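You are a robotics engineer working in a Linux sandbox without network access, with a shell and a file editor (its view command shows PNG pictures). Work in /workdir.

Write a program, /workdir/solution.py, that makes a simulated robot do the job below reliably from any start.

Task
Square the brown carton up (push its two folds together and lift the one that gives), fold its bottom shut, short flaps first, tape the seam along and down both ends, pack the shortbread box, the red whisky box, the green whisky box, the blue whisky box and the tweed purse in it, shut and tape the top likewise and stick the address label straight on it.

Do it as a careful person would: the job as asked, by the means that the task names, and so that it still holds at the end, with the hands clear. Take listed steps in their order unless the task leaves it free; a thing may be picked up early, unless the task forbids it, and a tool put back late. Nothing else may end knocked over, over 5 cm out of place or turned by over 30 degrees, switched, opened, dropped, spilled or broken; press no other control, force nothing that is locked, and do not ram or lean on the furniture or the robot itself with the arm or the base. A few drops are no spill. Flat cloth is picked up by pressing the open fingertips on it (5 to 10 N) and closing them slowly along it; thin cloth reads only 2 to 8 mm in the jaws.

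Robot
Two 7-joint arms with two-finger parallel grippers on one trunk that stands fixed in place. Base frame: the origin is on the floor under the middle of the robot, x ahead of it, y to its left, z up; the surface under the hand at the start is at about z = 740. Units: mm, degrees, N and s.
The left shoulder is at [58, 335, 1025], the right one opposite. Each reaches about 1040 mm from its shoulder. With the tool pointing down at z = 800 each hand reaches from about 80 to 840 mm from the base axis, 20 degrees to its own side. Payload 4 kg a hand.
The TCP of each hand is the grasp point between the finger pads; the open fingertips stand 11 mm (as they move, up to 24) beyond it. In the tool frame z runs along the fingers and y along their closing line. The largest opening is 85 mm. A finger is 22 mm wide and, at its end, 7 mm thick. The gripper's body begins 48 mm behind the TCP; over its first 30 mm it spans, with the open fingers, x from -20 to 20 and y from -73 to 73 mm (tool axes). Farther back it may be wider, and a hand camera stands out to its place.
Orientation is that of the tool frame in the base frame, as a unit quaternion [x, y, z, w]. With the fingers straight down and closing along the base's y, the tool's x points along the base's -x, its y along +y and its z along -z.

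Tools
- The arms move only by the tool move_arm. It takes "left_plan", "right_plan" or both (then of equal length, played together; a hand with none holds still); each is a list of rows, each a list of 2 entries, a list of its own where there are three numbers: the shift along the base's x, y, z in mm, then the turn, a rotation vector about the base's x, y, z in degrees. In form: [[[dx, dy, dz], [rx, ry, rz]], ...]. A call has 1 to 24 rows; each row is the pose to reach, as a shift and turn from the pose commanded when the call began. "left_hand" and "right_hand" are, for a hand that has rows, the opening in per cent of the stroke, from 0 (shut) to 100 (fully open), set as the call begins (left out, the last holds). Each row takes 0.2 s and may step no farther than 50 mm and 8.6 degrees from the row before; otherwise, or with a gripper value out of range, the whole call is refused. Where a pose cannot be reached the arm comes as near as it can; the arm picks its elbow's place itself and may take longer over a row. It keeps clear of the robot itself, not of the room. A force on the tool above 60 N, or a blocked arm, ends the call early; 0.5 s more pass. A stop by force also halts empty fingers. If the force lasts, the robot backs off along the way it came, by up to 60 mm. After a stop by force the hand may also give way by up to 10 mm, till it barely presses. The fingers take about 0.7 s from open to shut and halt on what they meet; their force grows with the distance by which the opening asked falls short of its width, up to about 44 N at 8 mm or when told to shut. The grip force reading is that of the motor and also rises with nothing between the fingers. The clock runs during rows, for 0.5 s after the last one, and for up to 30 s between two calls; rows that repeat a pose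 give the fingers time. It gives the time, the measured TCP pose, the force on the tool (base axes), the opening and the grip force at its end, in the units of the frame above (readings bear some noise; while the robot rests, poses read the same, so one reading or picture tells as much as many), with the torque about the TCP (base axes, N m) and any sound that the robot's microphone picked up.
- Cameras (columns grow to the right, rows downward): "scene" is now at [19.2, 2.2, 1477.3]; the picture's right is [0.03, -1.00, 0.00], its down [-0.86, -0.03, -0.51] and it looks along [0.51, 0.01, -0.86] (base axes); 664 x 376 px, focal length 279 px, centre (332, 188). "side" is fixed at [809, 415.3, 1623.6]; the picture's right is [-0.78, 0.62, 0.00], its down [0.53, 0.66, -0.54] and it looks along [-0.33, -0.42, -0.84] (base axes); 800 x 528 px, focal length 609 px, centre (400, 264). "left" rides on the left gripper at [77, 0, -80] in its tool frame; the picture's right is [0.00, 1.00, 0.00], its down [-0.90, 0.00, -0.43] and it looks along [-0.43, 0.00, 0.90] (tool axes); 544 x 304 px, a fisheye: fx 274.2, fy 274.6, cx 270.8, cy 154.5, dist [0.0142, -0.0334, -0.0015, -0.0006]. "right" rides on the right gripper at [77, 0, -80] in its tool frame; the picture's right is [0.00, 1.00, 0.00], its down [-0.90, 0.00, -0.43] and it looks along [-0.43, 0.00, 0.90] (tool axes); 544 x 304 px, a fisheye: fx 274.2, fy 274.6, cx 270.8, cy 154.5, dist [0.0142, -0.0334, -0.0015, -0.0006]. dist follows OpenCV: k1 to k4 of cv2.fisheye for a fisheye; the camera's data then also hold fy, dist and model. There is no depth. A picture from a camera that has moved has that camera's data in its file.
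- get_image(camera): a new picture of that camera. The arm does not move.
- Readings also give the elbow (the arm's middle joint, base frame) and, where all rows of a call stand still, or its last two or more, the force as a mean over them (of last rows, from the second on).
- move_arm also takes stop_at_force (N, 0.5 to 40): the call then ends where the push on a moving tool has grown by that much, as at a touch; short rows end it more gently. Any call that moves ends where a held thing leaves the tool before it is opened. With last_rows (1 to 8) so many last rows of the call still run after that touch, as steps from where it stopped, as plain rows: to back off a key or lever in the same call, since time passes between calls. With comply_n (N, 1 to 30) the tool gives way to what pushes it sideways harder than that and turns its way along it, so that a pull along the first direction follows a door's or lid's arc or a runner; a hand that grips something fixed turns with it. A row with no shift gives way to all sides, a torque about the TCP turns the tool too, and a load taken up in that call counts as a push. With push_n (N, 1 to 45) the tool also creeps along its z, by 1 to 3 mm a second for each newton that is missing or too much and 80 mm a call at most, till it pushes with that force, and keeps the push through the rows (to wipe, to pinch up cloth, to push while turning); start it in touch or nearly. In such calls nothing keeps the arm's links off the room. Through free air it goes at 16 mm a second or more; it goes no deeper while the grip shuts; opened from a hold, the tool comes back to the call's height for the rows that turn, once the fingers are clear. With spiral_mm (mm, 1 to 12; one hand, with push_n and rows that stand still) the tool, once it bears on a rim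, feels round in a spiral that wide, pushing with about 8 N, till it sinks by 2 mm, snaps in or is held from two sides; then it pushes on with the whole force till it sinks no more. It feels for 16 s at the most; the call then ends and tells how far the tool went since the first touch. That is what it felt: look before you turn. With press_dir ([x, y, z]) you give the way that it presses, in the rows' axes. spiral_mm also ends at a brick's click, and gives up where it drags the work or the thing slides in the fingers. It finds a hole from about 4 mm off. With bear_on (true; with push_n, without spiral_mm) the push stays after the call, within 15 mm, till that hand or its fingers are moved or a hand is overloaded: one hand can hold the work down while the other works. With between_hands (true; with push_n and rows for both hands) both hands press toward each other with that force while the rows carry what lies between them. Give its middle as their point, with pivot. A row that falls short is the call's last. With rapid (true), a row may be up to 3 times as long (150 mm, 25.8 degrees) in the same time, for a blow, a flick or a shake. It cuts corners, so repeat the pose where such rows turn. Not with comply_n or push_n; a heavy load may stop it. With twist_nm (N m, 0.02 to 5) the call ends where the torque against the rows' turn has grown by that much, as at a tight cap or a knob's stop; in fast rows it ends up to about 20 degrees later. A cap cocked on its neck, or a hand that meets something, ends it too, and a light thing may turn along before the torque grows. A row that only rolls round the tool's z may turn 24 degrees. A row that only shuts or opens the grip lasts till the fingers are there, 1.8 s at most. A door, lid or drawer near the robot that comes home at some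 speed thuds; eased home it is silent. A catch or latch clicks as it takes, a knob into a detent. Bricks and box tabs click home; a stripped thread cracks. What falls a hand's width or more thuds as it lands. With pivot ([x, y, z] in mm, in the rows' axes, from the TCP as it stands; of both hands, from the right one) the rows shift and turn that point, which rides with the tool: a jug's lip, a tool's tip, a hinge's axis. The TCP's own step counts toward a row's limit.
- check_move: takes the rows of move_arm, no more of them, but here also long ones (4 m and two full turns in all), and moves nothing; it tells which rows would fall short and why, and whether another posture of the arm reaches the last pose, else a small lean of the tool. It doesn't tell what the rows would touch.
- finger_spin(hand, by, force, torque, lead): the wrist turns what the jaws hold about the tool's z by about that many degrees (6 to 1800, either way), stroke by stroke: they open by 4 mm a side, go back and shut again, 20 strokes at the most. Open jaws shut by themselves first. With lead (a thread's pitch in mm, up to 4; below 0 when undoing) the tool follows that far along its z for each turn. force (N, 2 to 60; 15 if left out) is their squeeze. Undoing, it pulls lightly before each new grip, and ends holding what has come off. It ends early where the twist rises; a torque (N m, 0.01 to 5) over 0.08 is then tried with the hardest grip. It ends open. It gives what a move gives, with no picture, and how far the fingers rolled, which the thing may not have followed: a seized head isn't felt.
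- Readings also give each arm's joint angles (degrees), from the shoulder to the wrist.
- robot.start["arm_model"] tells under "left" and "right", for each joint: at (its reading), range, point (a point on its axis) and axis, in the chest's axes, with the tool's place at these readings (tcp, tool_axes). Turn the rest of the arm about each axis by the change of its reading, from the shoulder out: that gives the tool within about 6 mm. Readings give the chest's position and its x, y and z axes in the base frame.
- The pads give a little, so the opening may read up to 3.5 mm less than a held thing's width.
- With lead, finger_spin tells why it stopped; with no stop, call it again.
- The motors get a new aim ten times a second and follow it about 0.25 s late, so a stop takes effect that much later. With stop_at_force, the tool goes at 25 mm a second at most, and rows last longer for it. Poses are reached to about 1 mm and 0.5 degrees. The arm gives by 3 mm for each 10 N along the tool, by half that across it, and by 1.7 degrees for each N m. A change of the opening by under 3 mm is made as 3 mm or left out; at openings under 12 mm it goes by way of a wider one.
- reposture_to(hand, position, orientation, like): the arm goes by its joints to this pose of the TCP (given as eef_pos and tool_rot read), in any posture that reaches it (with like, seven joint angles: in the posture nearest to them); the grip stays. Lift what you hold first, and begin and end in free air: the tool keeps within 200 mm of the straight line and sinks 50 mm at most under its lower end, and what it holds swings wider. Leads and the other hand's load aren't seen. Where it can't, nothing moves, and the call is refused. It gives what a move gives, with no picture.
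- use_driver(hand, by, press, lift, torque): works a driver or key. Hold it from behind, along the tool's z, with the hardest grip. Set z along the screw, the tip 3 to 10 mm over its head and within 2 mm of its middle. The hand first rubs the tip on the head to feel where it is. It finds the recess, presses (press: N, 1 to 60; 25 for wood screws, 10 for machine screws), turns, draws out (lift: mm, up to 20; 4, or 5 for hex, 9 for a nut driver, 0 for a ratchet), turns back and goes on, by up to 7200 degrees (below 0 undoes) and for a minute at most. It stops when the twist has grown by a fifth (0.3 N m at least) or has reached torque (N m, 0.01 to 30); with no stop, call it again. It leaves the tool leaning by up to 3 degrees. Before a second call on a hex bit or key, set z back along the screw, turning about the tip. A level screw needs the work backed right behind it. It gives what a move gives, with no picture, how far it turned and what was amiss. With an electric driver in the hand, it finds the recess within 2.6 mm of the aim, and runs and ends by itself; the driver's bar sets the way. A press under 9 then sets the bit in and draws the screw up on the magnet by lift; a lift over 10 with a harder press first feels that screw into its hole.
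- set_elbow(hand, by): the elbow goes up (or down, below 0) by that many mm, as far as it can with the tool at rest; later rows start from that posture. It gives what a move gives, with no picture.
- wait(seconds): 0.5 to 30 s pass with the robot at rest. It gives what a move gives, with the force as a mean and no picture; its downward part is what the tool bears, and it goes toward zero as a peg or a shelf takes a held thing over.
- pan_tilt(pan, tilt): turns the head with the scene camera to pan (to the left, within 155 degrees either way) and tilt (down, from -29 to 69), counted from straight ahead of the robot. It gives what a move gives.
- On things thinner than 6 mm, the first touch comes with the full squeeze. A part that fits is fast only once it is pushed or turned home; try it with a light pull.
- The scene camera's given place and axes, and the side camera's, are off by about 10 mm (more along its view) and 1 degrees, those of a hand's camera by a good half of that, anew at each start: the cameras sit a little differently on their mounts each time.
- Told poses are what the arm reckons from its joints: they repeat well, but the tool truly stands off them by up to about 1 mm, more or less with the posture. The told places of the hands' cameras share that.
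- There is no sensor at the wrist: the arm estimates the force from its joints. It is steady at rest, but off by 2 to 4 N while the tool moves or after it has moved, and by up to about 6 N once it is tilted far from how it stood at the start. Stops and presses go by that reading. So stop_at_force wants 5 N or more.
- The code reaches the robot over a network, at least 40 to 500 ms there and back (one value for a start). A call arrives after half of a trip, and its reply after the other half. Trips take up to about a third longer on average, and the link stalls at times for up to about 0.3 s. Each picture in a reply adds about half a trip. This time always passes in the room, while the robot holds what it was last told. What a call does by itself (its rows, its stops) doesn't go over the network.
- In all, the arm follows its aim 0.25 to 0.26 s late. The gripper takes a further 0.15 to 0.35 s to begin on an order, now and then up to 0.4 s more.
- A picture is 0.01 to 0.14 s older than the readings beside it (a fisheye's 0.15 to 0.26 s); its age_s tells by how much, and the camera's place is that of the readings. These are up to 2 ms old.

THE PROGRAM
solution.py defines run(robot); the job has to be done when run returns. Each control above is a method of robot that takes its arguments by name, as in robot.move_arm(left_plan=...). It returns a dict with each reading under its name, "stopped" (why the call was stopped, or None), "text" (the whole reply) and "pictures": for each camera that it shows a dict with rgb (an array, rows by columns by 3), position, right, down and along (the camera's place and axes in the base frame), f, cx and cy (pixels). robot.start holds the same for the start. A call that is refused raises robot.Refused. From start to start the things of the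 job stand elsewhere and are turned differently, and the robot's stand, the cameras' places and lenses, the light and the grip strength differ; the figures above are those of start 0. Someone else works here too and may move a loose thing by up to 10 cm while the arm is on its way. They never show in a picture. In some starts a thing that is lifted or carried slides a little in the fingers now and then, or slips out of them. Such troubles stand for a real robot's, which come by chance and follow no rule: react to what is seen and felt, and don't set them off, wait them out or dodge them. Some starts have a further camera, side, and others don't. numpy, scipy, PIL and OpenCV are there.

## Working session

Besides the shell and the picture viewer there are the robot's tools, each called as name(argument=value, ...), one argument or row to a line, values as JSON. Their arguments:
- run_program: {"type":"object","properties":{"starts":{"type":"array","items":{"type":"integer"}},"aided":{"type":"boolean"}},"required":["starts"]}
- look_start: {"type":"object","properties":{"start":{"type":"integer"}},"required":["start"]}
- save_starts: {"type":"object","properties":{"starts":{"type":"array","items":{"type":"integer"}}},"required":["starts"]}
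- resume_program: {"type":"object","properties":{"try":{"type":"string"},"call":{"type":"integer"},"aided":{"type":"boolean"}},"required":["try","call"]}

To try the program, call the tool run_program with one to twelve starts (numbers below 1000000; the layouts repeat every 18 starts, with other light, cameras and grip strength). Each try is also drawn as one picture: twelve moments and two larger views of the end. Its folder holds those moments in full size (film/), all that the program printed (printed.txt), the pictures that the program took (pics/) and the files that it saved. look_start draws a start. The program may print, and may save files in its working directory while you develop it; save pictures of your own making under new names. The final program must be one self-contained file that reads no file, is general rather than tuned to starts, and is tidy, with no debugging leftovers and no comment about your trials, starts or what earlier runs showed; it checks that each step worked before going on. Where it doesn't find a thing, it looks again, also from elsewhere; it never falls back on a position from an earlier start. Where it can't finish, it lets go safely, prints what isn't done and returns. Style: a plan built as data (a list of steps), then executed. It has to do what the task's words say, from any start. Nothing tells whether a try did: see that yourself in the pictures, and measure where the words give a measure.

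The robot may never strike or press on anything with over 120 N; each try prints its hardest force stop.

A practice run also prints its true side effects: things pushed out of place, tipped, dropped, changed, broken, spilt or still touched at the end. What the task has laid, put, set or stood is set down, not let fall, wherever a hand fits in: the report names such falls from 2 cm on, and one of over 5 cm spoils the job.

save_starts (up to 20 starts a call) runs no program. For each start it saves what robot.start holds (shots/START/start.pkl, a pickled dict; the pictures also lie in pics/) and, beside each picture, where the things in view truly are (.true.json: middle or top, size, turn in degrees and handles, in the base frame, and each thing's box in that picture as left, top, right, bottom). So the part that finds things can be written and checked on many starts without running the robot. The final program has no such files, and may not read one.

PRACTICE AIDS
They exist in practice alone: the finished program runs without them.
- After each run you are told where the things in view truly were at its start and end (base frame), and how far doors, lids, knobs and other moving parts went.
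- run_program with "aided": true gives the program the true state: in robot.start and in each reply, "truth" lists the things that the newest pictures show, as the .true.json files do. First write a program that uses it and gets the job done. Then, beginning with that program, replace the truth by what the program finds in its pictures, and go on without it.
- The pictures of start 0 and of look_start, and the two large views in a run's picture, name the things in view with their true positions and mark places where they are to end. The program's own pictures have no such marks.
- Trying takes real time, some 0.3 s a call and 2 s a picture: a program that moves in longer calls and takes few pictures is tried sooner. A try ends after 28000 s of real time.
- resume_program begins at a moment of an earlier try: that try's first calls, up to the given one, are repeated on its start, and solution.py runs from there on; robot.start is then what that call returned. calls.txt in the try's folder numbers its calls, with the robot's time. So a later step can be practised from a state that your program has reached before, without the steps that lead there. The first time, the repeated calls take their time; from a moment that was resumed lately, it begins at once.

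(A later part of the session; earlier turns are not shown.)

```bash
cd /workdir && wc -l src/*.py && ls runs | tail -8
```

```text
  442 src/a_core.py
  248 src/b_fit.py
  124 src/b_truth.py
  253 src/b_vision.py
  696 src/c_job.py
  161 src/dev.py
 1924 total
055_start26
055_start29
055_start3
055_start32
056_start24
057_start24
058_start24
059_start24
```

```bash
cd /workdir && cat src/a_core.py
```

```text
import re
from itertools import product

import cv2
import numpy as np
from scipy import ndimage, optimize
from scipy.spatial.transform import Rotation

X, Y, Z = np.eye(3)
HANDS = ("left", "right")
CAMERAS = ("scene", *HANDS)
SIDE = {"left": 1, "right": -1}
TABLE = 740.0
FURNITURE = [  # corners, counted from the table's front edge: depth, to the left, height
    ((0, -1200, -100), (900, 1200, 0)), ((690, -1200, 0), (900, 1200, 1200)),  # table and wall
    ((372, -400, 460), (900, -95, 580)), ((535, -180, 350), (900, 140, 410)),  # wall lamps
    ((425, 440, 0), (900, 1200, 275)), ((255, 400, 0), (900, 1200, 80)),  # other people's work
    ((255, 620, 0), (900, 1200, 220)), ((40, -1200, 0), (340, -400, 50)),
    ((175, -1200, 0), (340, -408, 148)), ((80, -1200, 0), (900, -660, 340))]
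LONG, SHORT, FLAP, CARD = 220.0, 150.0, 75.0, 3.0  # the carton, inside its walls
HALF = np.array([LONG / 2 + CARD, SHORT / 2 + CARD, 50.5])
GOODS = {"shortbread box": (110, 55, 36), "red whisky box": (110, 36, 36), "green whisky box": (110, 36, 36),
         "blue whisky box": (110, 36, 36), "tweed purse": (90, 56, 24)}


class Trouble(Exception):
    """A step did not work out."""


class Moved(Trouble):
    """A thing is no longer where the hands were about to take it."""


# ---------------------------------------------------------------- geometry

def vec(*v):
    return np.array(v, float)


def norm(v):
    return np.linalg.norm(v, axis=-1)


def unit(v):
    return v / norm(v)[..., None]


def sin(deg):
    return np.sin(np.radians(deg))


def cos(deg):
    return np.cos(np.radians(deg))


def wrap(deg, period=360):
    return (deg + period / 2) % period - period / 2


def turn(axis, deg):
    return Rotation.from_rotvec(unit(axis) * np.radians(deg)).as_matrix()


def axes(z, x):
    """Axes with this z, and with x as near to the given x as may be."""
    z = unit(z)
    x = unit(x - z * (x @ z))
    return np.c_[x, np.cross(z, x), z]


def pose(p=(0, 0, 0), rot=np.eye(3)):
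    out = np.eye(4)
    out[:3, :3], out[:3, 3] = rot, p
    return out


def flat_pose(x, y, yaw, z=TABLE):
    return pose((x, y, z), turn(Z, yaw))


def yaw_of(frame):
    return np.degrees(np.arctan2(frame[1, 0], frame[0, 0]))


def shifted(frame, by):
    return pose(by) @ frame


def at(frame, points):
    return np.asarray(points, float) @ frame[:3, :3].T + frame[:3, 3]


def inv(frame):
    return np.linalg.inv(frame)


def difference(a, b):
    """Shift (mm) and rotation vector (degrees) that lead from pose a to pose b."""
    spin = Rotation.from_matrix(b[:3, :3] @ a[:3, :3].T).as_rotvec()
    return b[:3, 3] - a[:3, 3], np.degrees(spin)


def between(a, b, part):
    shift, spin = difference(a, b)
    rot = Rotation.from_rotvec(np.radians(spin) * part).as_matrix()
    return pose(a[:3, 3] + shift * part, rot @ a[:3, :3])


def subdivide(paths, step, degrees):
    """Cuts paths of equal length into rows that stay in step with one another."""
    rows = [[] for _ in paths]
    for i in range(1, len(paths[0])):
        legs = [difference(p[i - 1], p[i]) for p in paths]
        n = max(1, *(int(np.ceil(max(norm(s) / step, norm(r) / degrees) - 1e-6)) for s, r in legs))
        for out, p in zip(rows, paths):
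            out += [between(p[i - 1], p[i], (j + 1) / n) for j in range(n)]
    return rows


def tip_reach(width):
    """How far the fingertips stand beyond the TCP at this opening."""
    return 23.5 - 0.92 * (56.9 - np.sqrt(57.15 ** 2 - (width / 2 - 5) ** 2))


def tip_pose(point, rot, width=0):
    """The tool's pose with the middle between its fingertips at this point."""
    return pose(point - rot[:, 2] * tip_reach(width), rot)


def viewpoint(eye, target, up):
    """The tool's pose in which its camera looks from eye at target."""
    along = unit(target - eye)
    return pose(eye, axes(along, np.cross(along, up))) @ inv(pose((77, 0, -80), axes(vec(-0.43, 0, 0.9), Y)))


# ---------------------------------------------------------------- arm model

LOW = vec(-175, -126, -175, 12, -175, -117, -175)
HIGH = vec(175, 126, 175, 145, 175, 117, 175)
SENSE = {"left": vec(-1, 1, 1, 1, 1, 1, 1), "right": vec(1, 1, -1, 1, -1, 1, -1)}
SHOULDER = {"left": vec(60, 330, 1025), "right": vec(60, -330, 1025)}
UPPER_ARM, FOREARM, HAND = 420.8, 314.4, 309.5
FLANGE = np.diag([-1.0, -1.0, 1.0])
HAND_BALLS = np.array([  # x, y, z and radius in the tool frame
    (0, 30, 0, 22), (0, -30, 0, 22), (0, 48, -55, 26), (0, -48, -55, 26), (0, 0, -85, 42),
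    (78, 0, -97, 26), (-36, 0, -103, 26), (55, 22, -155, 34), (55, -22, -155, 34),
    (0, 0, -135, 42), (0, 0, -190, 46), (0, 0, -250, 48)], float)


def joint_turn(angle, about_y):
    c, s, o, i = np.cos(angle), np.sin(angle), 0 * angle, 0 * angle + 1
    terms = [c, o, s, o, i, o, -s, o, c] if about_y else [c, -s, o, s, c, o, o, o, i]
    return np.stack(terms, -1).reshape(np.shape(angle) + (3, 3))


def forward(hand, q):
    """TCP, tool axes, elbow, wrist and joint axes for any array of postures."""
    angle = np.radians(q) * SENSE[hand]
    rot, links, joint_axes = np.eye(3), [], []
    for j in range(7):
        rot = rot @ joint_turn(angle[..., j], j % 2)
        links.append(rot[..., 2])
        joint_axes.append(rot[..., 1 if j % 2 else 2] * SENSE[hand][j])
    elbow = SHOULDER[hand] + UPPER_ARM * links[1]
    wrist = elbow + FOREARM * links[3]
    return wrist + HAND * links[6], rot @ FLANGE, elbow, wrist, np.stack(joint_axes, -2)


def tool_at(hand, q):
    return pose(*forward(hand, q)[:2])


def postures(hand, goal, step=6):
    """All postures within the joint ranges that give this pose, one per step of the elbow."""
    span = goal[:3, 3] - HAND * goal[:3, 2] - SHOULDER[hand]
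    d = norm(span)
    bend = (d * d - UPPER_ARM ** 2 - FOREARM ** 2) / (2 * UPPER_ARM * FOREARM)
    if abs(bend) > 1:
        return np.zeros((0, 7))
    swing = np.radians(np.arange(-180, 180, step))[:, None]
    ring = axes(span, Z + 1e-6 * X)
    along = (UPPER_ARM ** 2 + d * d - FOREARM ** 2) / (2 * d)
    out = np.sqrt(UPPER_ARM ** 2 - along ** 2) * (np.cos(swing) * ring[:, 0] + np.sin(swing) * ring[:, 1])
    upper = (along * ring[:, 2] + out) / UPPER_ARM
    fore = (span - upper * UPPER_ARM) / FOREARM
    q4 = np.full(len(upper), np.arccos(bend))
    q2, q1 = np.arccos(np.clip(upper[:, 2], -1, 1)), np.arctan2(upper[:, 1], upper[:, 0])
    rot = joint_turn(q1, 0) @ joint_turn(q2, 1)
    local = np.einsum("nji,nj->ni", rot, fore)
    q3 = np.arctan2(local[:, 1], local[:, 0])
    rest = (rot @ joint_turn(q3, 0) @ joint_turn(q4, 1)).transpose(0, 2, 1) @ goal[:3, :3] @ FLANGE
    found = []
    for s in (1, -1):
        q5 = np.arctan2(s * rest[:, 1, 2], s * rest[:, 0, 2])
        q6 = s * np.arccos(np.clip(rest[:, 2, 2], -1, 1))
        q7 = np.arctan2(s * rest[:, 2, 1], -s * rest[:, 2, 0])
        found.append(np.degrees(np.stack([q1, q2, q3, q4, q5, q6, q7], -1)) * SENSE[hand])
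    q = np.concatenate(found)
    return q[joint_margin(q) >= 0]


def follow(hand, q, rows):
    """The postures through which rows take the arm, and by how much it misses them."""
    track, miss = [q], np.zeros(q.shape[:-1])
    for row in rows:
        for _ in range(3):
            tcp, rot, elbow, wrist, joint_axes = forward(hand, q)
            pivots = np.stack([SHOULDER[hand] + 0 * elbow] * 3 + [elbow] * 2 + [wrist] * 2, -2)
            jac = np.concatenate([np.cross(joint_axes, tcp[..., None, :] - pivots) / 300, joint_axes], -1)
            spin = np.cross(np.swapaxes(rot, -1, -2), row[:3, :3].T).sum(-2) / 2
            error = np.concatenate([(row[:3, 3] - tcp) / 300, spin], -1)
            gram = np.swapaxes(jac, -1, -2) @ jac + 1e-3 * np.eye(6)
            q = q + np.degrees(jac @ np.linalg.solve(gram, error[..., None]))[..., 0]
        track.append(q)
        miss = np.maximum(miss, 300 * norm(error))
    return np.array(track), miss


def joint_margin(q):
    return np.minimum(q - LOW, HIGH - q).min(-1)


def arm_balls(hand, q, load=()):
    """Balls that cover the links (the first ten), the hand and what it holds."""
    tcp, rot, elbow, wrist, _ = forward(hand, q)
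    links = [SHOULDER[hand] + (elbow - SHOULDER[hand]) * f for f in (0.35, 0.55, 0.75, 1)]
    links += [elbow + (wrist - elbow) * f for f in (0.22, 0.42, 0.62, 0.8, 1)] + [wrist + 55 * rot[..., 2]]
    carried = np.vstack([HAND_BALLS, *load])
    held = tcp[..., None, :] + carried[:, :3] @ np.swapaxes(rot, -1, -2)
    radii = np.r_[55, 55, 58, 68, 52, 48, 48, 50, 60, 48, carried[:, 3]]
    return np.concatenate([np.stack(links, -2), held], -2), radii


def block(frame, low, high):
    """An obstacle: the space between two corners given in a frame."""
    low, high = vec(*low), vec(*high)
    return inv(frame @ pose((low + high) / 2)), (high - low) / 2


def distance_to(blocks, points):
    least = np.full(points.shape[:-1], 1e3)
    for into, half in blocks:
        d = np.abs(at(into, points)) - half
        least = np.minimum(least, norm(np.maximum(d, 0)) + np.minimum(d.max(-1), 0))
    return least


OWN_BODY = [block(pose(), (-60, -45, 700), (45, 45, 1420)), block(pose(), (-70, -100, 1420), (70, 100, 1560)),
            block(pose(), (-200, -420, 600), (140, 420, 745))]
OUT_OF_BOUNDS = [block(pose(), (150, -1200, 600), (1200, 1200, TABLE + 40)),
                 block(pose(), (800, -1200, 1250), (1200, 1200, 2000)),
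                 block(pose(), (-900, -1200, 1650), (1200, 1200, 2400))]


# ---------------------------------------------------------------- moving the arms

class Arms:
    """Moves the arms to absolute poses, in postures that keep clear of the obstacles."""

    def __init__(self, robot):
        self.robot, self.state = robot, robot.start
        self.aim = {h: self.tool(h) for h in HANDS}
        self.load = {h: [] for h in HANDS}  # balls that cover what a hand holds
        self.random = np.random.default_rng(0)

    def tool(self, hand):
        return pose(self.state[hand + "_eef_pos"], Rotation.from_quat(self.state[hand + "_tool_rot"]).as_matrix())

    def joints(self, hand):
        return vec(*self.state[hand + "_joint angles"])

    def force(self, hand):
        return vec(*self.state[hand + "_ft_force"])

    def width(self, hand):
        return self.state[hand + "_grip_width"]

    def wait(self, seconds):
        self.state = self.robot.wait(seconds=seconds)

    def grip(self, **widths):
        self.move(**{h: self.aim[h] for h in widths}, **{h + "_width": w for h, w in widths.items()}, hold=3)

    def move(self, left=None, right=None, left_width=None, right_width=None, step=40, degrees=7, hold=0,
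             may_stop=False, **options):
        """Runs through the given poses. Returns why it stopped, which is trouble unless may_stop."""
        goals = {h: g if isinstance(g, list) else [g] for h, g in zip(HANDS, (left, right)) if g is not None}
        rows = subdivide([[self.aim[h], *g] for h, g in goals.items()], step, degrees)
        rows = {h: r + r[-1:] * hold for h, r in zip(goals, rows)}
        grips = {h + "_hand": float(np.clip(w / 0.85, 0, 100))
                 for h, w in zip(HANDS, (left_width, right_width)) if w is not None}
        stopped = None
        while not stopped and all(rows.values()):
            plans = {h + "_plan": [[v.tolist() for v in difference(self.aim[h], row)] for row in r[:24]]
                     for h, r in rows.items()}
            self.state = self.robot.move_arm(**plans, **grips, **options)
            stopped, done, grips = self.state["stopped"], 24, {}
            self.report()
            for h, r in rows.items():
                self.aim[h] = r[:24][-1]
                off = norm(self.aim[h][:3, 3] - self.tool(h)[:3, 3])
                if off > 15 and not stopped and "push_n" not in options:
                    stopped = f"the {h} hand fell short"
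                if stopped or "push_n" in options or (off > 2 and norm(self.force(h)) < 5):
                    self.aim[h] = self.tool(h)
            if stopped and "left the tool" in stopped and not any(self.load[h] for h in rows):
                stopped, done = None, max(1, int(re.search(r"row (\d+)", self.state["text"]).group(1)) - 1)
                done = min(done, len(next(iter(rows.values()))))
                rest = subdivide([[self.aim[h], *r[done:]] for h, r in rows.items()], 49, 8.4)
                rows, done = dict(zip(rows, rest)), 0
            rows = {h: r[done:] for h, r in rows.items()}
        if stopped and not may_stop:
            raise Trouble(stopped)
        return stopped

    def report(self):
        pass

    def clearance(self, hand, q, links_only=False, other_arm=True):
        """The least gap between the arm in these postures and anything else."""
        centres, radii = arm_balls(hand, q, self.load[hand])
        other = HANDS[hand == "left"]
        blocks = OWN_BODY + [block(pose(SHOULDER[other]), (-45, -45, -290), (45, 45, 45))] + self.obstacles()
        if links_only:
            centres, radii = centres[..., :10, :], radii[:10]
        else:
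            blocks += OUT_OF_BOUNDS
        gap = (distance_to(blocks, centres) - radii).min(-1)
        own_base = [block(pose(SHOULDER[hand]), (-45, -45, -290), (45, 45, 45))]
        gap = np.minimum(gap, (distance_to(own_base, centres[..., 6:, :]) - radii[6:]).min(-1))
        if other_arm:
            theirs, their_radii = arm_balls(other, self.joints(other), self.load[other])
            squares = (centres ** 2).sum(-1)[..., None] - 2 * centres @ theirs.T + (theirs ** 2).sum(-1)
            gap = np.minimum(gap, (np.sqrt(np.abs(squares)) - their_radii - radii[:, None]).min((-1, -2)))
        return gap

    def rate(self, hand, path, push=None, lane=()):
        """Postures to begin a path in, the best first, and their costs; under 100 is sound.

        At the path's end the arm is to be strong along push, and to leave the blocks of lane free."""
        q = postures(hand, path[0])
        if not len(q):
            return q, np.array([1e4])
        track, miss = follow(hand, q, subdivide([path], 45, 9)[0])
        _, rot, elbow, _, joint_axes = forward(hand, track)
        outward = SIDE[hand] * elbow[..., 1]
        cost = 0.25 * np.maximum(0, 24 - joint_margin(track).min(0)) ** 2 + 10 * np.maximum(0, miss - 1)
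        cost += 0.08 * np.maximum(0, 35 - self.clearance(hand, track, True, False).min(0)) ** 2
        cost += 0.1 * np.maximum(0, 330 - outward).max(0) + 0.02 * np.maximum(0, outward - 450).max(0)
        cost += 0.05 * np.maximum(0, 1150 - elbow[..., 2]).max(0) + 0.1 * np.maximum(0, -elbow[..., 0]).max(0)
        cost += 0.5 * np.maximum(0, np.abs(np.diff(track, axis=0)).max((0, 2), initial=0) - 12)
        if lane:
            centres, radii = arm_balls(hand, track[-1])
            cost += 0.05 * np.maximum(0, 50 - (distance_to(lane, centres) - radii)[:, :10].min(1)) ** 2
        if push is not None:
            lever = np.abs(np.cross(joint_axes[-1, :, 4:6], (HAND + 24) * rot[-1, :, None, :, 2]) @ push).max(-1)
            cost += 3 * np.maximum(0, 50 - 9000 / lever)
        order = np.argsort(cost + 0.15 * np.abs(q - self.joints(hand)).max(1))
        return q[order], cost[order]

    def route(self, hand, goal):
        """Postures that lead to the goal by straight joint moves which keep clear, or None."""
        ends = np.array([self.joints(hand), goal])
        end_gaps = self.clearance(hand, ends)

        def free(a, b):
            q = np.linspace(a, b, int(np.abs(a - b).max() / 6) + 4)[1:-1]
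            need = np.minimum(22, (end_gaps - 4 + 0.6 * np.abs(q[..., None, :] - ends).max(-1)).min(-1))
            return (self.clearance(hand, q) >= need).all(0)

        if free(ends[0], ends[1]):
            return [goal]
        ready = vec(-10, 10, -10 * SIDE[hand], 105, 0, 62, 0)
        trees = [[[q]] for q in ends]
        for spread in (8, 12, 20, 20, 30, 30, 40, 40, 50, 50) * 2:
            seeds = [np.array([branch[-1] for branch in tree]) for tree in trees]
            a, b = (s[self.random.integers(len(s), size=150)] for s in seeds)
            via = a + (b - a) * self.random.uniform(-0.2, 1.2, (150, 1)).clip(0, 1)
            via += (ready - via) * self.random.random((150, 1)) ** 2 * (1, 1, 1, 1, 1, 1, 0)
            via = np.clip(via + self.random.normal(0, spread, via.shape), LOW + 10, HIGH - 10)
            via = via[self.clearance(hand, via) > 25]
            if not len(via):
                continue
            nearest = [norm(via[:, None] - s).argmin(1) for s in seeds]
            linked = [free(s[n], via) for s, n in zip(seeds, nearest)]
            ways = [trees[0][nearest[0][i]] + [via[i]] + trees[1][nearest[1][i]][::-1]
                    for i in np.flatnonzero(linked[0] & linked[1])]
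            if ways:
                way = min(ways, key=lambda w: norm(np.diff(w, axis=0)).sum())
                for i in range(len(way) - 2, 0, -1):
                    if free(way[i - 1], way[i + 1]):
                        del way[i]
                return way[1:]
            for tree, near, ok in zip(trees, nearest, linked):
                tree += [tree[near[i]] + [via[i]] for i in np.flatnonzero(ok)]
        return None

    def reposture(self, hand, q, goal=None, splits=2):
        """A straight joint move, cut into pieces along which the tool stays near a straight line."""
        start = self.joints(hand)
        tcp = forward(hand, np.linspace(start, q, 15))[0]
        bow = norm(tcp - np.linspace(tcp[0], tcp[-1], 15)).max()
        if bow < 150 and tcp[:, 2].min() > min(tcp[0, 2], tcp[-1, 2]) - 30:
            end = tool_at(hand, q) if goal is None else goal
            try:
                self.state = self.robot.reposture_to(hand=hand, position=end[:3, 3].tolist(), like=q.tolist(),
                                                     orientation=Rotation.from_matrix(end[:3, :3]).as_quat().tolist())
            except self.robot.Refused:
                splits -= 1
            else:
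                self.report()
                self.aim[hand] = self.tool(hand)
                if self.state["stopped"]:
                    raise Trouble(self.state["stopped"])
                return True
        return splits >= 0 and self.reposture(hand, start + 0.45 * (q - start), None, splits) \
            and self.reposture(hand, q, goal, splits)

    def travel(self, hand, *path, then=(), **needs):
        """Goes to the first pose of a path, in a posture from which the rest of it can be followed."""
        q, cost = self.rate(hand, list(path), **needs)
        if len(then) and len(q):
            cost = cost + 0.4 * np.abs(q - then).max(1)
            q, cost = q[np.argsort(cost)], np.sort(cost)
        for goal in list(q[cost < min(cost[0] + 40, 500)][:3]) * 2 if len(q) else ():
            legs = self.route(hand, goal)
            if legs and all(self.reposture(hand, via) for via in legs[:-1]) and self.reposture(hand, goal, path[0]):
                return
        raise Trouble(f"the {hand} arm finds no way")

    def travel_both(self, paths):
        q = self.rate("left", paths["left"])[0][:1]
        if (self.clearance("left", q) < np.minimum(10, self.clearance("left", q, other_arm=False))).any():
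            self.park("right")
        for h in HANDS:
            self.travel(h, *paths[h])

    def park(self, *hands):
        for h in hands:
            rest = pose((330, SIDE[h] * 400, 1080), axes(-Z, -X))
            if norm(self.tool(h)[:3, 3] - rest[:3, 3]) > 20:
                self.travel(h, rest)
```

```bash
cd /workdir && cat src/b_fit.py
```

```text
# ---------------------------------------------------------------- shapes: blocks by colour

def carton_shape(place, flaps, corner=90):
    """flaps holds, for the bottom and the top, the angles of the four flaps, a long one first."""
    slant = SHORT / 2 * vec(cos(corner), -sin(corner), 0)
    folds = [-X * LONG / 2 - slant, X * LONG / 2 - slant, X * LONG / 2 + slant, -X * LONG / 2 + slant]
    plates = []
    for k, (a, b) in enumerate(zip(folds, folds[1:] + folds)):
        wall, half, height = place @ pose((a + b) / 2, axes(Z, b - a)), norm(b - a) / 2, HALF[2] - 3.5 * (k % 2)
        plates.append(block(wall, (-half, 0, -height), (half, CARD, height)))
        for end, angles in zip((-1, 1), flaps):
            hinge = wall @ pose(Z * end * height, turn(X, end * angles[k]))
            tip = end * (FLAP + 2 * (k % 2))
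            plates.append(block(hinge, (3.5 - half, 0, min(0, tip)), (half - 3.5, CARD, max(0, tip))))
    return {"card": plates}


def flat_shape(flat):
    """The upper layer of the flat carton, whose frame lies in the middle of the long wall beneath."""
    long, short = flat @ pose((40, 0, 11.5)), flat @ pose((40, 0, 11.5), turn(Y, -2))
    return {"card": [block(short, (-151, -47, -0.2), (0, 47, 0)), block(short, (-147.7, -125.7, -0.2), (0, 125.7, 0)),
                     block(long, (0, -50.5, -0.2), (221, 50.5, 0)), block(long, (0, -127, -0.2), (217.7, 127, 0))]}


def disc(frame, radius, half_height):
    half = vec(radius, radius * np.tan(np.radians(11.25)), half_height)
    return [block(frame @ pose(rot=turn(Z, 22.5 * k)), -half, half) for k in range(8)]


def gun_shape(gun):
    roll = gun @ pose((-104.2, 60, 0))
    return {"tape": disc(roll, 53.2, 24), None: [block(gun, (-60, -12, -29), (12, 40, 29))],
            "red": [block(gun, (-295, 23.5, -16), (-165, 45.5, 16)), *disc(roll @ pose(24 * Z), 38, 0.5)]}


def label_shape(label):
    return {"white": [block(label, (-57, -38, -0.2), (57, 38, 0.2))]}


def table_shape(room):
    return {"table": [block(room, (7, -1105, -1), (705, 1025, 0))]}


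def box_shape(name, place):
    half = vec(*GOODS[name]) / 2 - vec(4, 2.5, 5) * ("purse" in name)  # the purse's edges are round
    return {name.split()[0]: [block(place, -half, half)]}


def blocks_of(shape):
    return [b for blocks in shape.values() for b in blocks]


def edge_points(half, step):
    """Points along the edges of a block, in its own frame, and the edges' directions."""
    points, ways = [], []
    for k in np.flatnonzero(half > 3):
        n = int(np.ceil(2 * half[k] / step))
        for corner in product(*[(0,) if i == k else (-h, h) for i, h in enumerate(half)]):
            points.append(corner + np.outer((2 * np.arange(n) + 1) / n - 1, half * np.eye(3)[k]))
            ways.append(np.tile(np.eye(3)[k], (n, 1)))
    return np.concatenate(points), np.concatenate(ways)


def meetings(blocks, eye, points):
    """For each block and point, the part of the way from eye to point at which the ray enters the block."""
    parts = np.full((len(blocks) + 1, len(points)), np.inf)
    for part, (into, half) in zip(parts, blocks):
        start, way = at(into, eye), (points - eye) @ into[:3, :3].T + 1e-9
        near = ((-np.sign(way) * half - start) / way).max(1)
        met = (near > 0) & (near < ((np.sign(way) * half - start) / way).min(1))
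        part[met] = near[met]
    return parts


# ---------------------------------------------------------------- pictures

TABLE_COLOUR = vec(93, 110, 87)  # each camera's pictures are balanced to show the table like this
COLOURS = {  # excess of red and of blue over green, in per cent: a pale and a deep shade, and a tolerance
    "table": ((-1.5, -6.5), (-6, -8), 3), "card": ((9, -10), (17, -17.5), 3.3), "tape": ((18, -19), (21, -21), 4),
    "red": ((17, -4.5), (46, -5), 4.5), "green": ((-9, -13), (-21, -19), 4), "blue": ((-2.5, 7), (-9, 22), 5),
    "shortbread": ((9, -17.5), (15, -28), 4), "tweed": ((3.8, -9), (4.5, -11), 2.5), "white": ((-0.5, 1.5), (2, -2.5), 4)}
AROUND = unit(vec(*[d for d in product((-1, 0, 1), repeat=3) if any(d)]))


class View:
    """A picture and its camera. The balls cover the robot, whose pixels are left out."""

    def __init__(self, name, picture, balls, mount, gain):
        self.name, self.mount, self.maps = name, mount, {}
        self.told = pose(picture["position"], axes(vec(*picture["along"]), vec(*picture["right"])))
        self.focal, self.centre = vec(picture["f"], picture.get("fy", picture["f"])), vec(picture["cx"], picture["cy"])
        self.fisheye = picture.get("dist")
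        self.rgb = cv2.GaussianBlur(np.float32(picture["rgb"] * gain), (0, 0), 0.6)
        self.free = np.zeros(self.rgb.shape[:2], np.float32)
        self.free[3:-3, 3:-3] = 1
        for ball in balls[at(inv(self.told), balls[:, :3])[:, 2] > 0]:
            cv2.fillConvexPoly(self.free, cv2.convexHull(np.int32(self.project(ball[:3] + AROUND * ball[3]))), 0)

    @property
    def eye(self):
        return (self.told @ self.mount)[:3, 3]

    def project(self, points):
        p = at(inv(self.told @ self.mount), points)
        aside = np.hypot(p[..., 0], p[..., 1]) + 1e-9
        if self.fisheye is None:
            scale = 1 / np.maximum(p[..., 2], aside / 20)
        else:
            angle = np.arctan2(aside, p[..., 2])
            scale = angle / aside * np.where(angle < 1.08, np.polyval([*self.fisheye[::-1], 1], angle ** 2), 1.2)
        return p[..., :2] * scale[..., None] * self.focal + self.centre - 0.5

    def read(self, image, pixels):
        return cv2.remap(image, np.float32(pixels), None, cv2.INTER_LINEAR)

    def sample(self, image, points, blocks=()):
        """What an image of this view holds at those of the points that neither the robot nor a block hides."""
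        pixels = self.project(points)[None]
        return self.read(image, pixels)[(self.read(self.free, pixels) > 0.5) & (meetings(blocks, self.eye, points).min(0) > 1)]

    def hues(self):
        return 100 * (self.rgb[..., ::2] - self.rgb[..., 1:2]) / (self.rgb @ np.ones((3, 1), np.float32) + 40)

    def likeness(self, colour):
        """For each pixel, from 0 to 1, whether it has this colour, in light or in shade."""
        if colour not in self.maps:
            pale, deep, tolerance = (np.float32(v) for v in COLOURS[colour])
            light, hue = self.rgb @ np.ones(3, np.float32), self.hues() - pale
            hue -= np.clip(hue @ (deep - pale) / norm(deep - pale) ** 2, 0, 1)[..., None] * (deep - pale)
            bright = np.clip((light - 380) / 100 if colour == "white" else light / 40, 0, 1)
            self.maps[colour] = bright / (1 + ((hue[..., 0] ** 2 + hue[..., 1] ** 2) / tolerance ** 2) ** 2)
        return self.maps[colour]

    def outline(self, shape, others, step):
        """Points where a colour of the shape ends in this view: their block, place in it, and outward direction."""
        blocks = blocks_of(shape)
        colours = np.array([str(c) for c, part in shape.items() for _ in part] + ["None"] * (len(others) + 1))
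        found = []
        for k, (into, half) in enumerate(blocks):
            local, ways = edge_points(half, step)
            facing = np.sign(local) * at(into, self.eye) > half
            on_rim = ((facing & (ways == 0)).sum(1) == 1) & (colours[k] != "None")
            outward = unit(np.cross(local - at(into, self.eye), ways))
            outward *= np.sign((outward * local).sum(1))[:, None]
            found.append(np.c_[np.full(len(local), k), local, at(inv(into), local), outward @ into[:3, :3]][on_rim])
        found = np.concatenate(found)
        index, points, outward = found[:, 0].astype(int), found[:, 4:7], found[:, 7:]
        pixel = norm(points - self.eye)[:, None] / self.focal[0]
        keep = self.read(self.free, self.project(points)[None])[0] > 0.5
        for aside in (-1.5, 0.1, 1, 2.5, 5):
            parts = meetings(blocks + others, self.eye, (points + outward * pixel * aside)[keep])
            same = (colours[parts.argmin(0)] == colours[index[keep]]) & np.isfinite(parts.min(0))
            keep[keep] = same if aside < 0 else ~same & ((parts.min(0) > 1) | (aside > 2))
        return index[keep], found[keep, 1:4], points[keep], outward[keep], colours[index[keep]]

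    def edges(self, points, outward, colours, reach):
        """The pixels, within reach (mm) of these points, where their colours end; the normals; how clear each is."""
        pixels = self.project(points)
        normals = unit(self.project(points + 0.2 * outward) - pixels)
        span = np.clip(reach * self.focal[0] / norm(points - self.eye), 2.5, 45)
        steps = np.arange(-np.ceil(span.max()) - 5, np.ceil(span.max()) + 5.1, 0.5)
        lines = pixels[:, None] + normals[:, None] * steps[:, None]
        beside = [lines + k * normals[:, None, ::-1] * (1, -1) for k in (-1.2, 0, 1.2)]
        tones = np.mean([self.read(self.rgb, b) for b in beside], 0)
        like = np.zeros(lines.shape[:2])
        for colour in set(colours):
            like[colours == colour] = np.mean([self.read(self.likeness(colour), b[colours == colour]) for b in beside], 0)
        like = ndimage.uniform_filter1d(like, 5, 1)
        change = np.roll(tones, -2, 1) - np.roll(tones, 2, 1)
        change = norm(change - 0.7 * change.mean(2, keepdims=True))
        faint = 2 + 0.06 * tones.mean(2)
        clear = np.maximum(0, np.roll(like, 5, 1) - 0.8 * np.roll(like, -5, 1)) * change / (change + faint)
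        peak = (change >= np.roll(change, 1, 1)) & (change > np.roll(change, -1, 1))
        merit = clear * peak * np.maximum(0, 1 - (steps / span[:, None]) ** 4)
        rows, best = np.arange(len(points)), merit.argmax(1).clip(1, len(steps) - 2)
        before, top, after = (change[rows, best + k] for k in (-1, 0, 1))
        finer = np.clip(0.25 * (after - before) / (2 * top - before - after + 1e-9), -0.3, 0.3)
        return lines[rows, best] + normals * finer[:, None], normals, merit[rows, best]


def moved(place, by):
    """A pose after a shift along x and y, and a turn on the spot."""
    return pose(place[:3, 3] + (by[0], by[1], 0), turn(Z, by[2]) @ place[:3, :3])


def fit(views, shape_of, spread, others, reaches=(20, 8, 3), step=12):
    """The parameters with which a shape's outline best meets the edges in the views.

    Also gives the share of the outline that was met, and how uncertain each parameter stays."""
    def misses(values):
        frames = inv(np.array([into for into, _ in blocks_of(shape_of(values))]))
        out = []
        for view, index, local, pixels, normals, blur, _ in marks:
            points = np.einsum("nij,nj->ni", frames[index, :3, :3], local) + frames[index, :3, 3]
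            out.append(((view.project(points) - pixels) * normals).sum(1) / blur)
        return np.concatenate(out)

    values, spread = np.zeros(len(spread)), vec(*spread)
    for reach in reaches:
        shape, marks = shape_of(values), []
        for view in views:
            index, local, points, outward, colours = view.outline(shape, others, step)
            if len(index):
                pixels, normals, clear = view.edges(points, outward, colours, reach)
                blur = 0.5 + 0.6 * view.focal[0] / norm(points - view.eye)
                marks.append((view, index, local, pixels, normals, blur, clear))
        if not marks:
            return values, 0, spread
        clear, miss = np.concatenate([m[-1] for m in marks]), misses(values)
        slopes = np.array([(misses(values + nudge) - miss) / 0.01 for nudge in 0.01 * np.eye(len(values))]).T
        change = 0 * values
        for tolerance in np.geomspace(reach, max(1, reach / 6), 8):
            weights = clear * (clear > 0.08) / (1 + ((miss + slopes @ change) / tolerance) ** 2) ** 2 / 3
            normal = slopes.T * weights @ slopes + np.diag(spread ** -2)
            change = -np.linalg.solve(normal, slopes.T * weights @ miss + values / spread ** 2)
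        values = values + change
    met = (clear > 0.08) & (np.abs(misses(values)) < 2.5)
    return values, met.sum() / (len(met) + 5), np.sqrt(np.diag(inv(normal)))


def search(views, shape_at, centre, span, turns, step=10, count=3):
    """The places round a centre at which the views best show a shape's colours, and not around it."""
    shape, marks = shape_at(pose(rot=centre[:3, :3])), {}
    for colour in filter(None, shape):
        inner = np.concatenate([at(inv(into), edge_points(half, 20)[0] * np.maximum(0, 1 - 6 / half))
                                for into, half in shape[colour]])
        inner = inner[np.unique(inner // 16, axis=0, return_index=True)[1]]
        covers = [b for other in shape if other != colour for b in shape[other]]
        inner = inner[meetings(covers, 1e4 * Z, inner).min(0) >= meetings(shape[colour], 1e4 * Z, inner).min(0)]
        ring = np.concatenate([inner + 30 * way for way in (X, -X, Y, -Y)])
        ring = ring[distance_to(blocks_of(shape), ring) > 12]
        mix = np.random.default_rng(0).permutation
        marks[colour] = np.r_[np.resize(mix(inner), (80, 3)), np.resize(mix(ring), (40, 3))]
    spots = centre[:3, 3] + vec(*product(*[np.arange(-s, s + 1, step) for s in span], [0]))
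    scores = np.zeros((len(turns), len(spots)))
    for view, colour in product(views, marks):
        votes = (view.likeness(colour) - 0.5) * view.free
        for row, angle in zip(scores, turns):
            pixels = view.project(spots[:, None] + marks[colour] @ turn(Z, angle).T)
            row += view.read(votes, pixels) @ np.repeat((1, -0.7), (80, 40))
    places = []
    for _ in range(count):
        i, j = np.unravel_index(scores.argmax(), scores.shape)
        places.append(pose(spots[j], turn(Z, turns[i]) @ centre[:3, :3]))
        scores[np.ix_(np.abs(vec(*turns) - turns[i]) < 25, norm(spots - spots[j]) < 35)] = -np.inf
    return places
```

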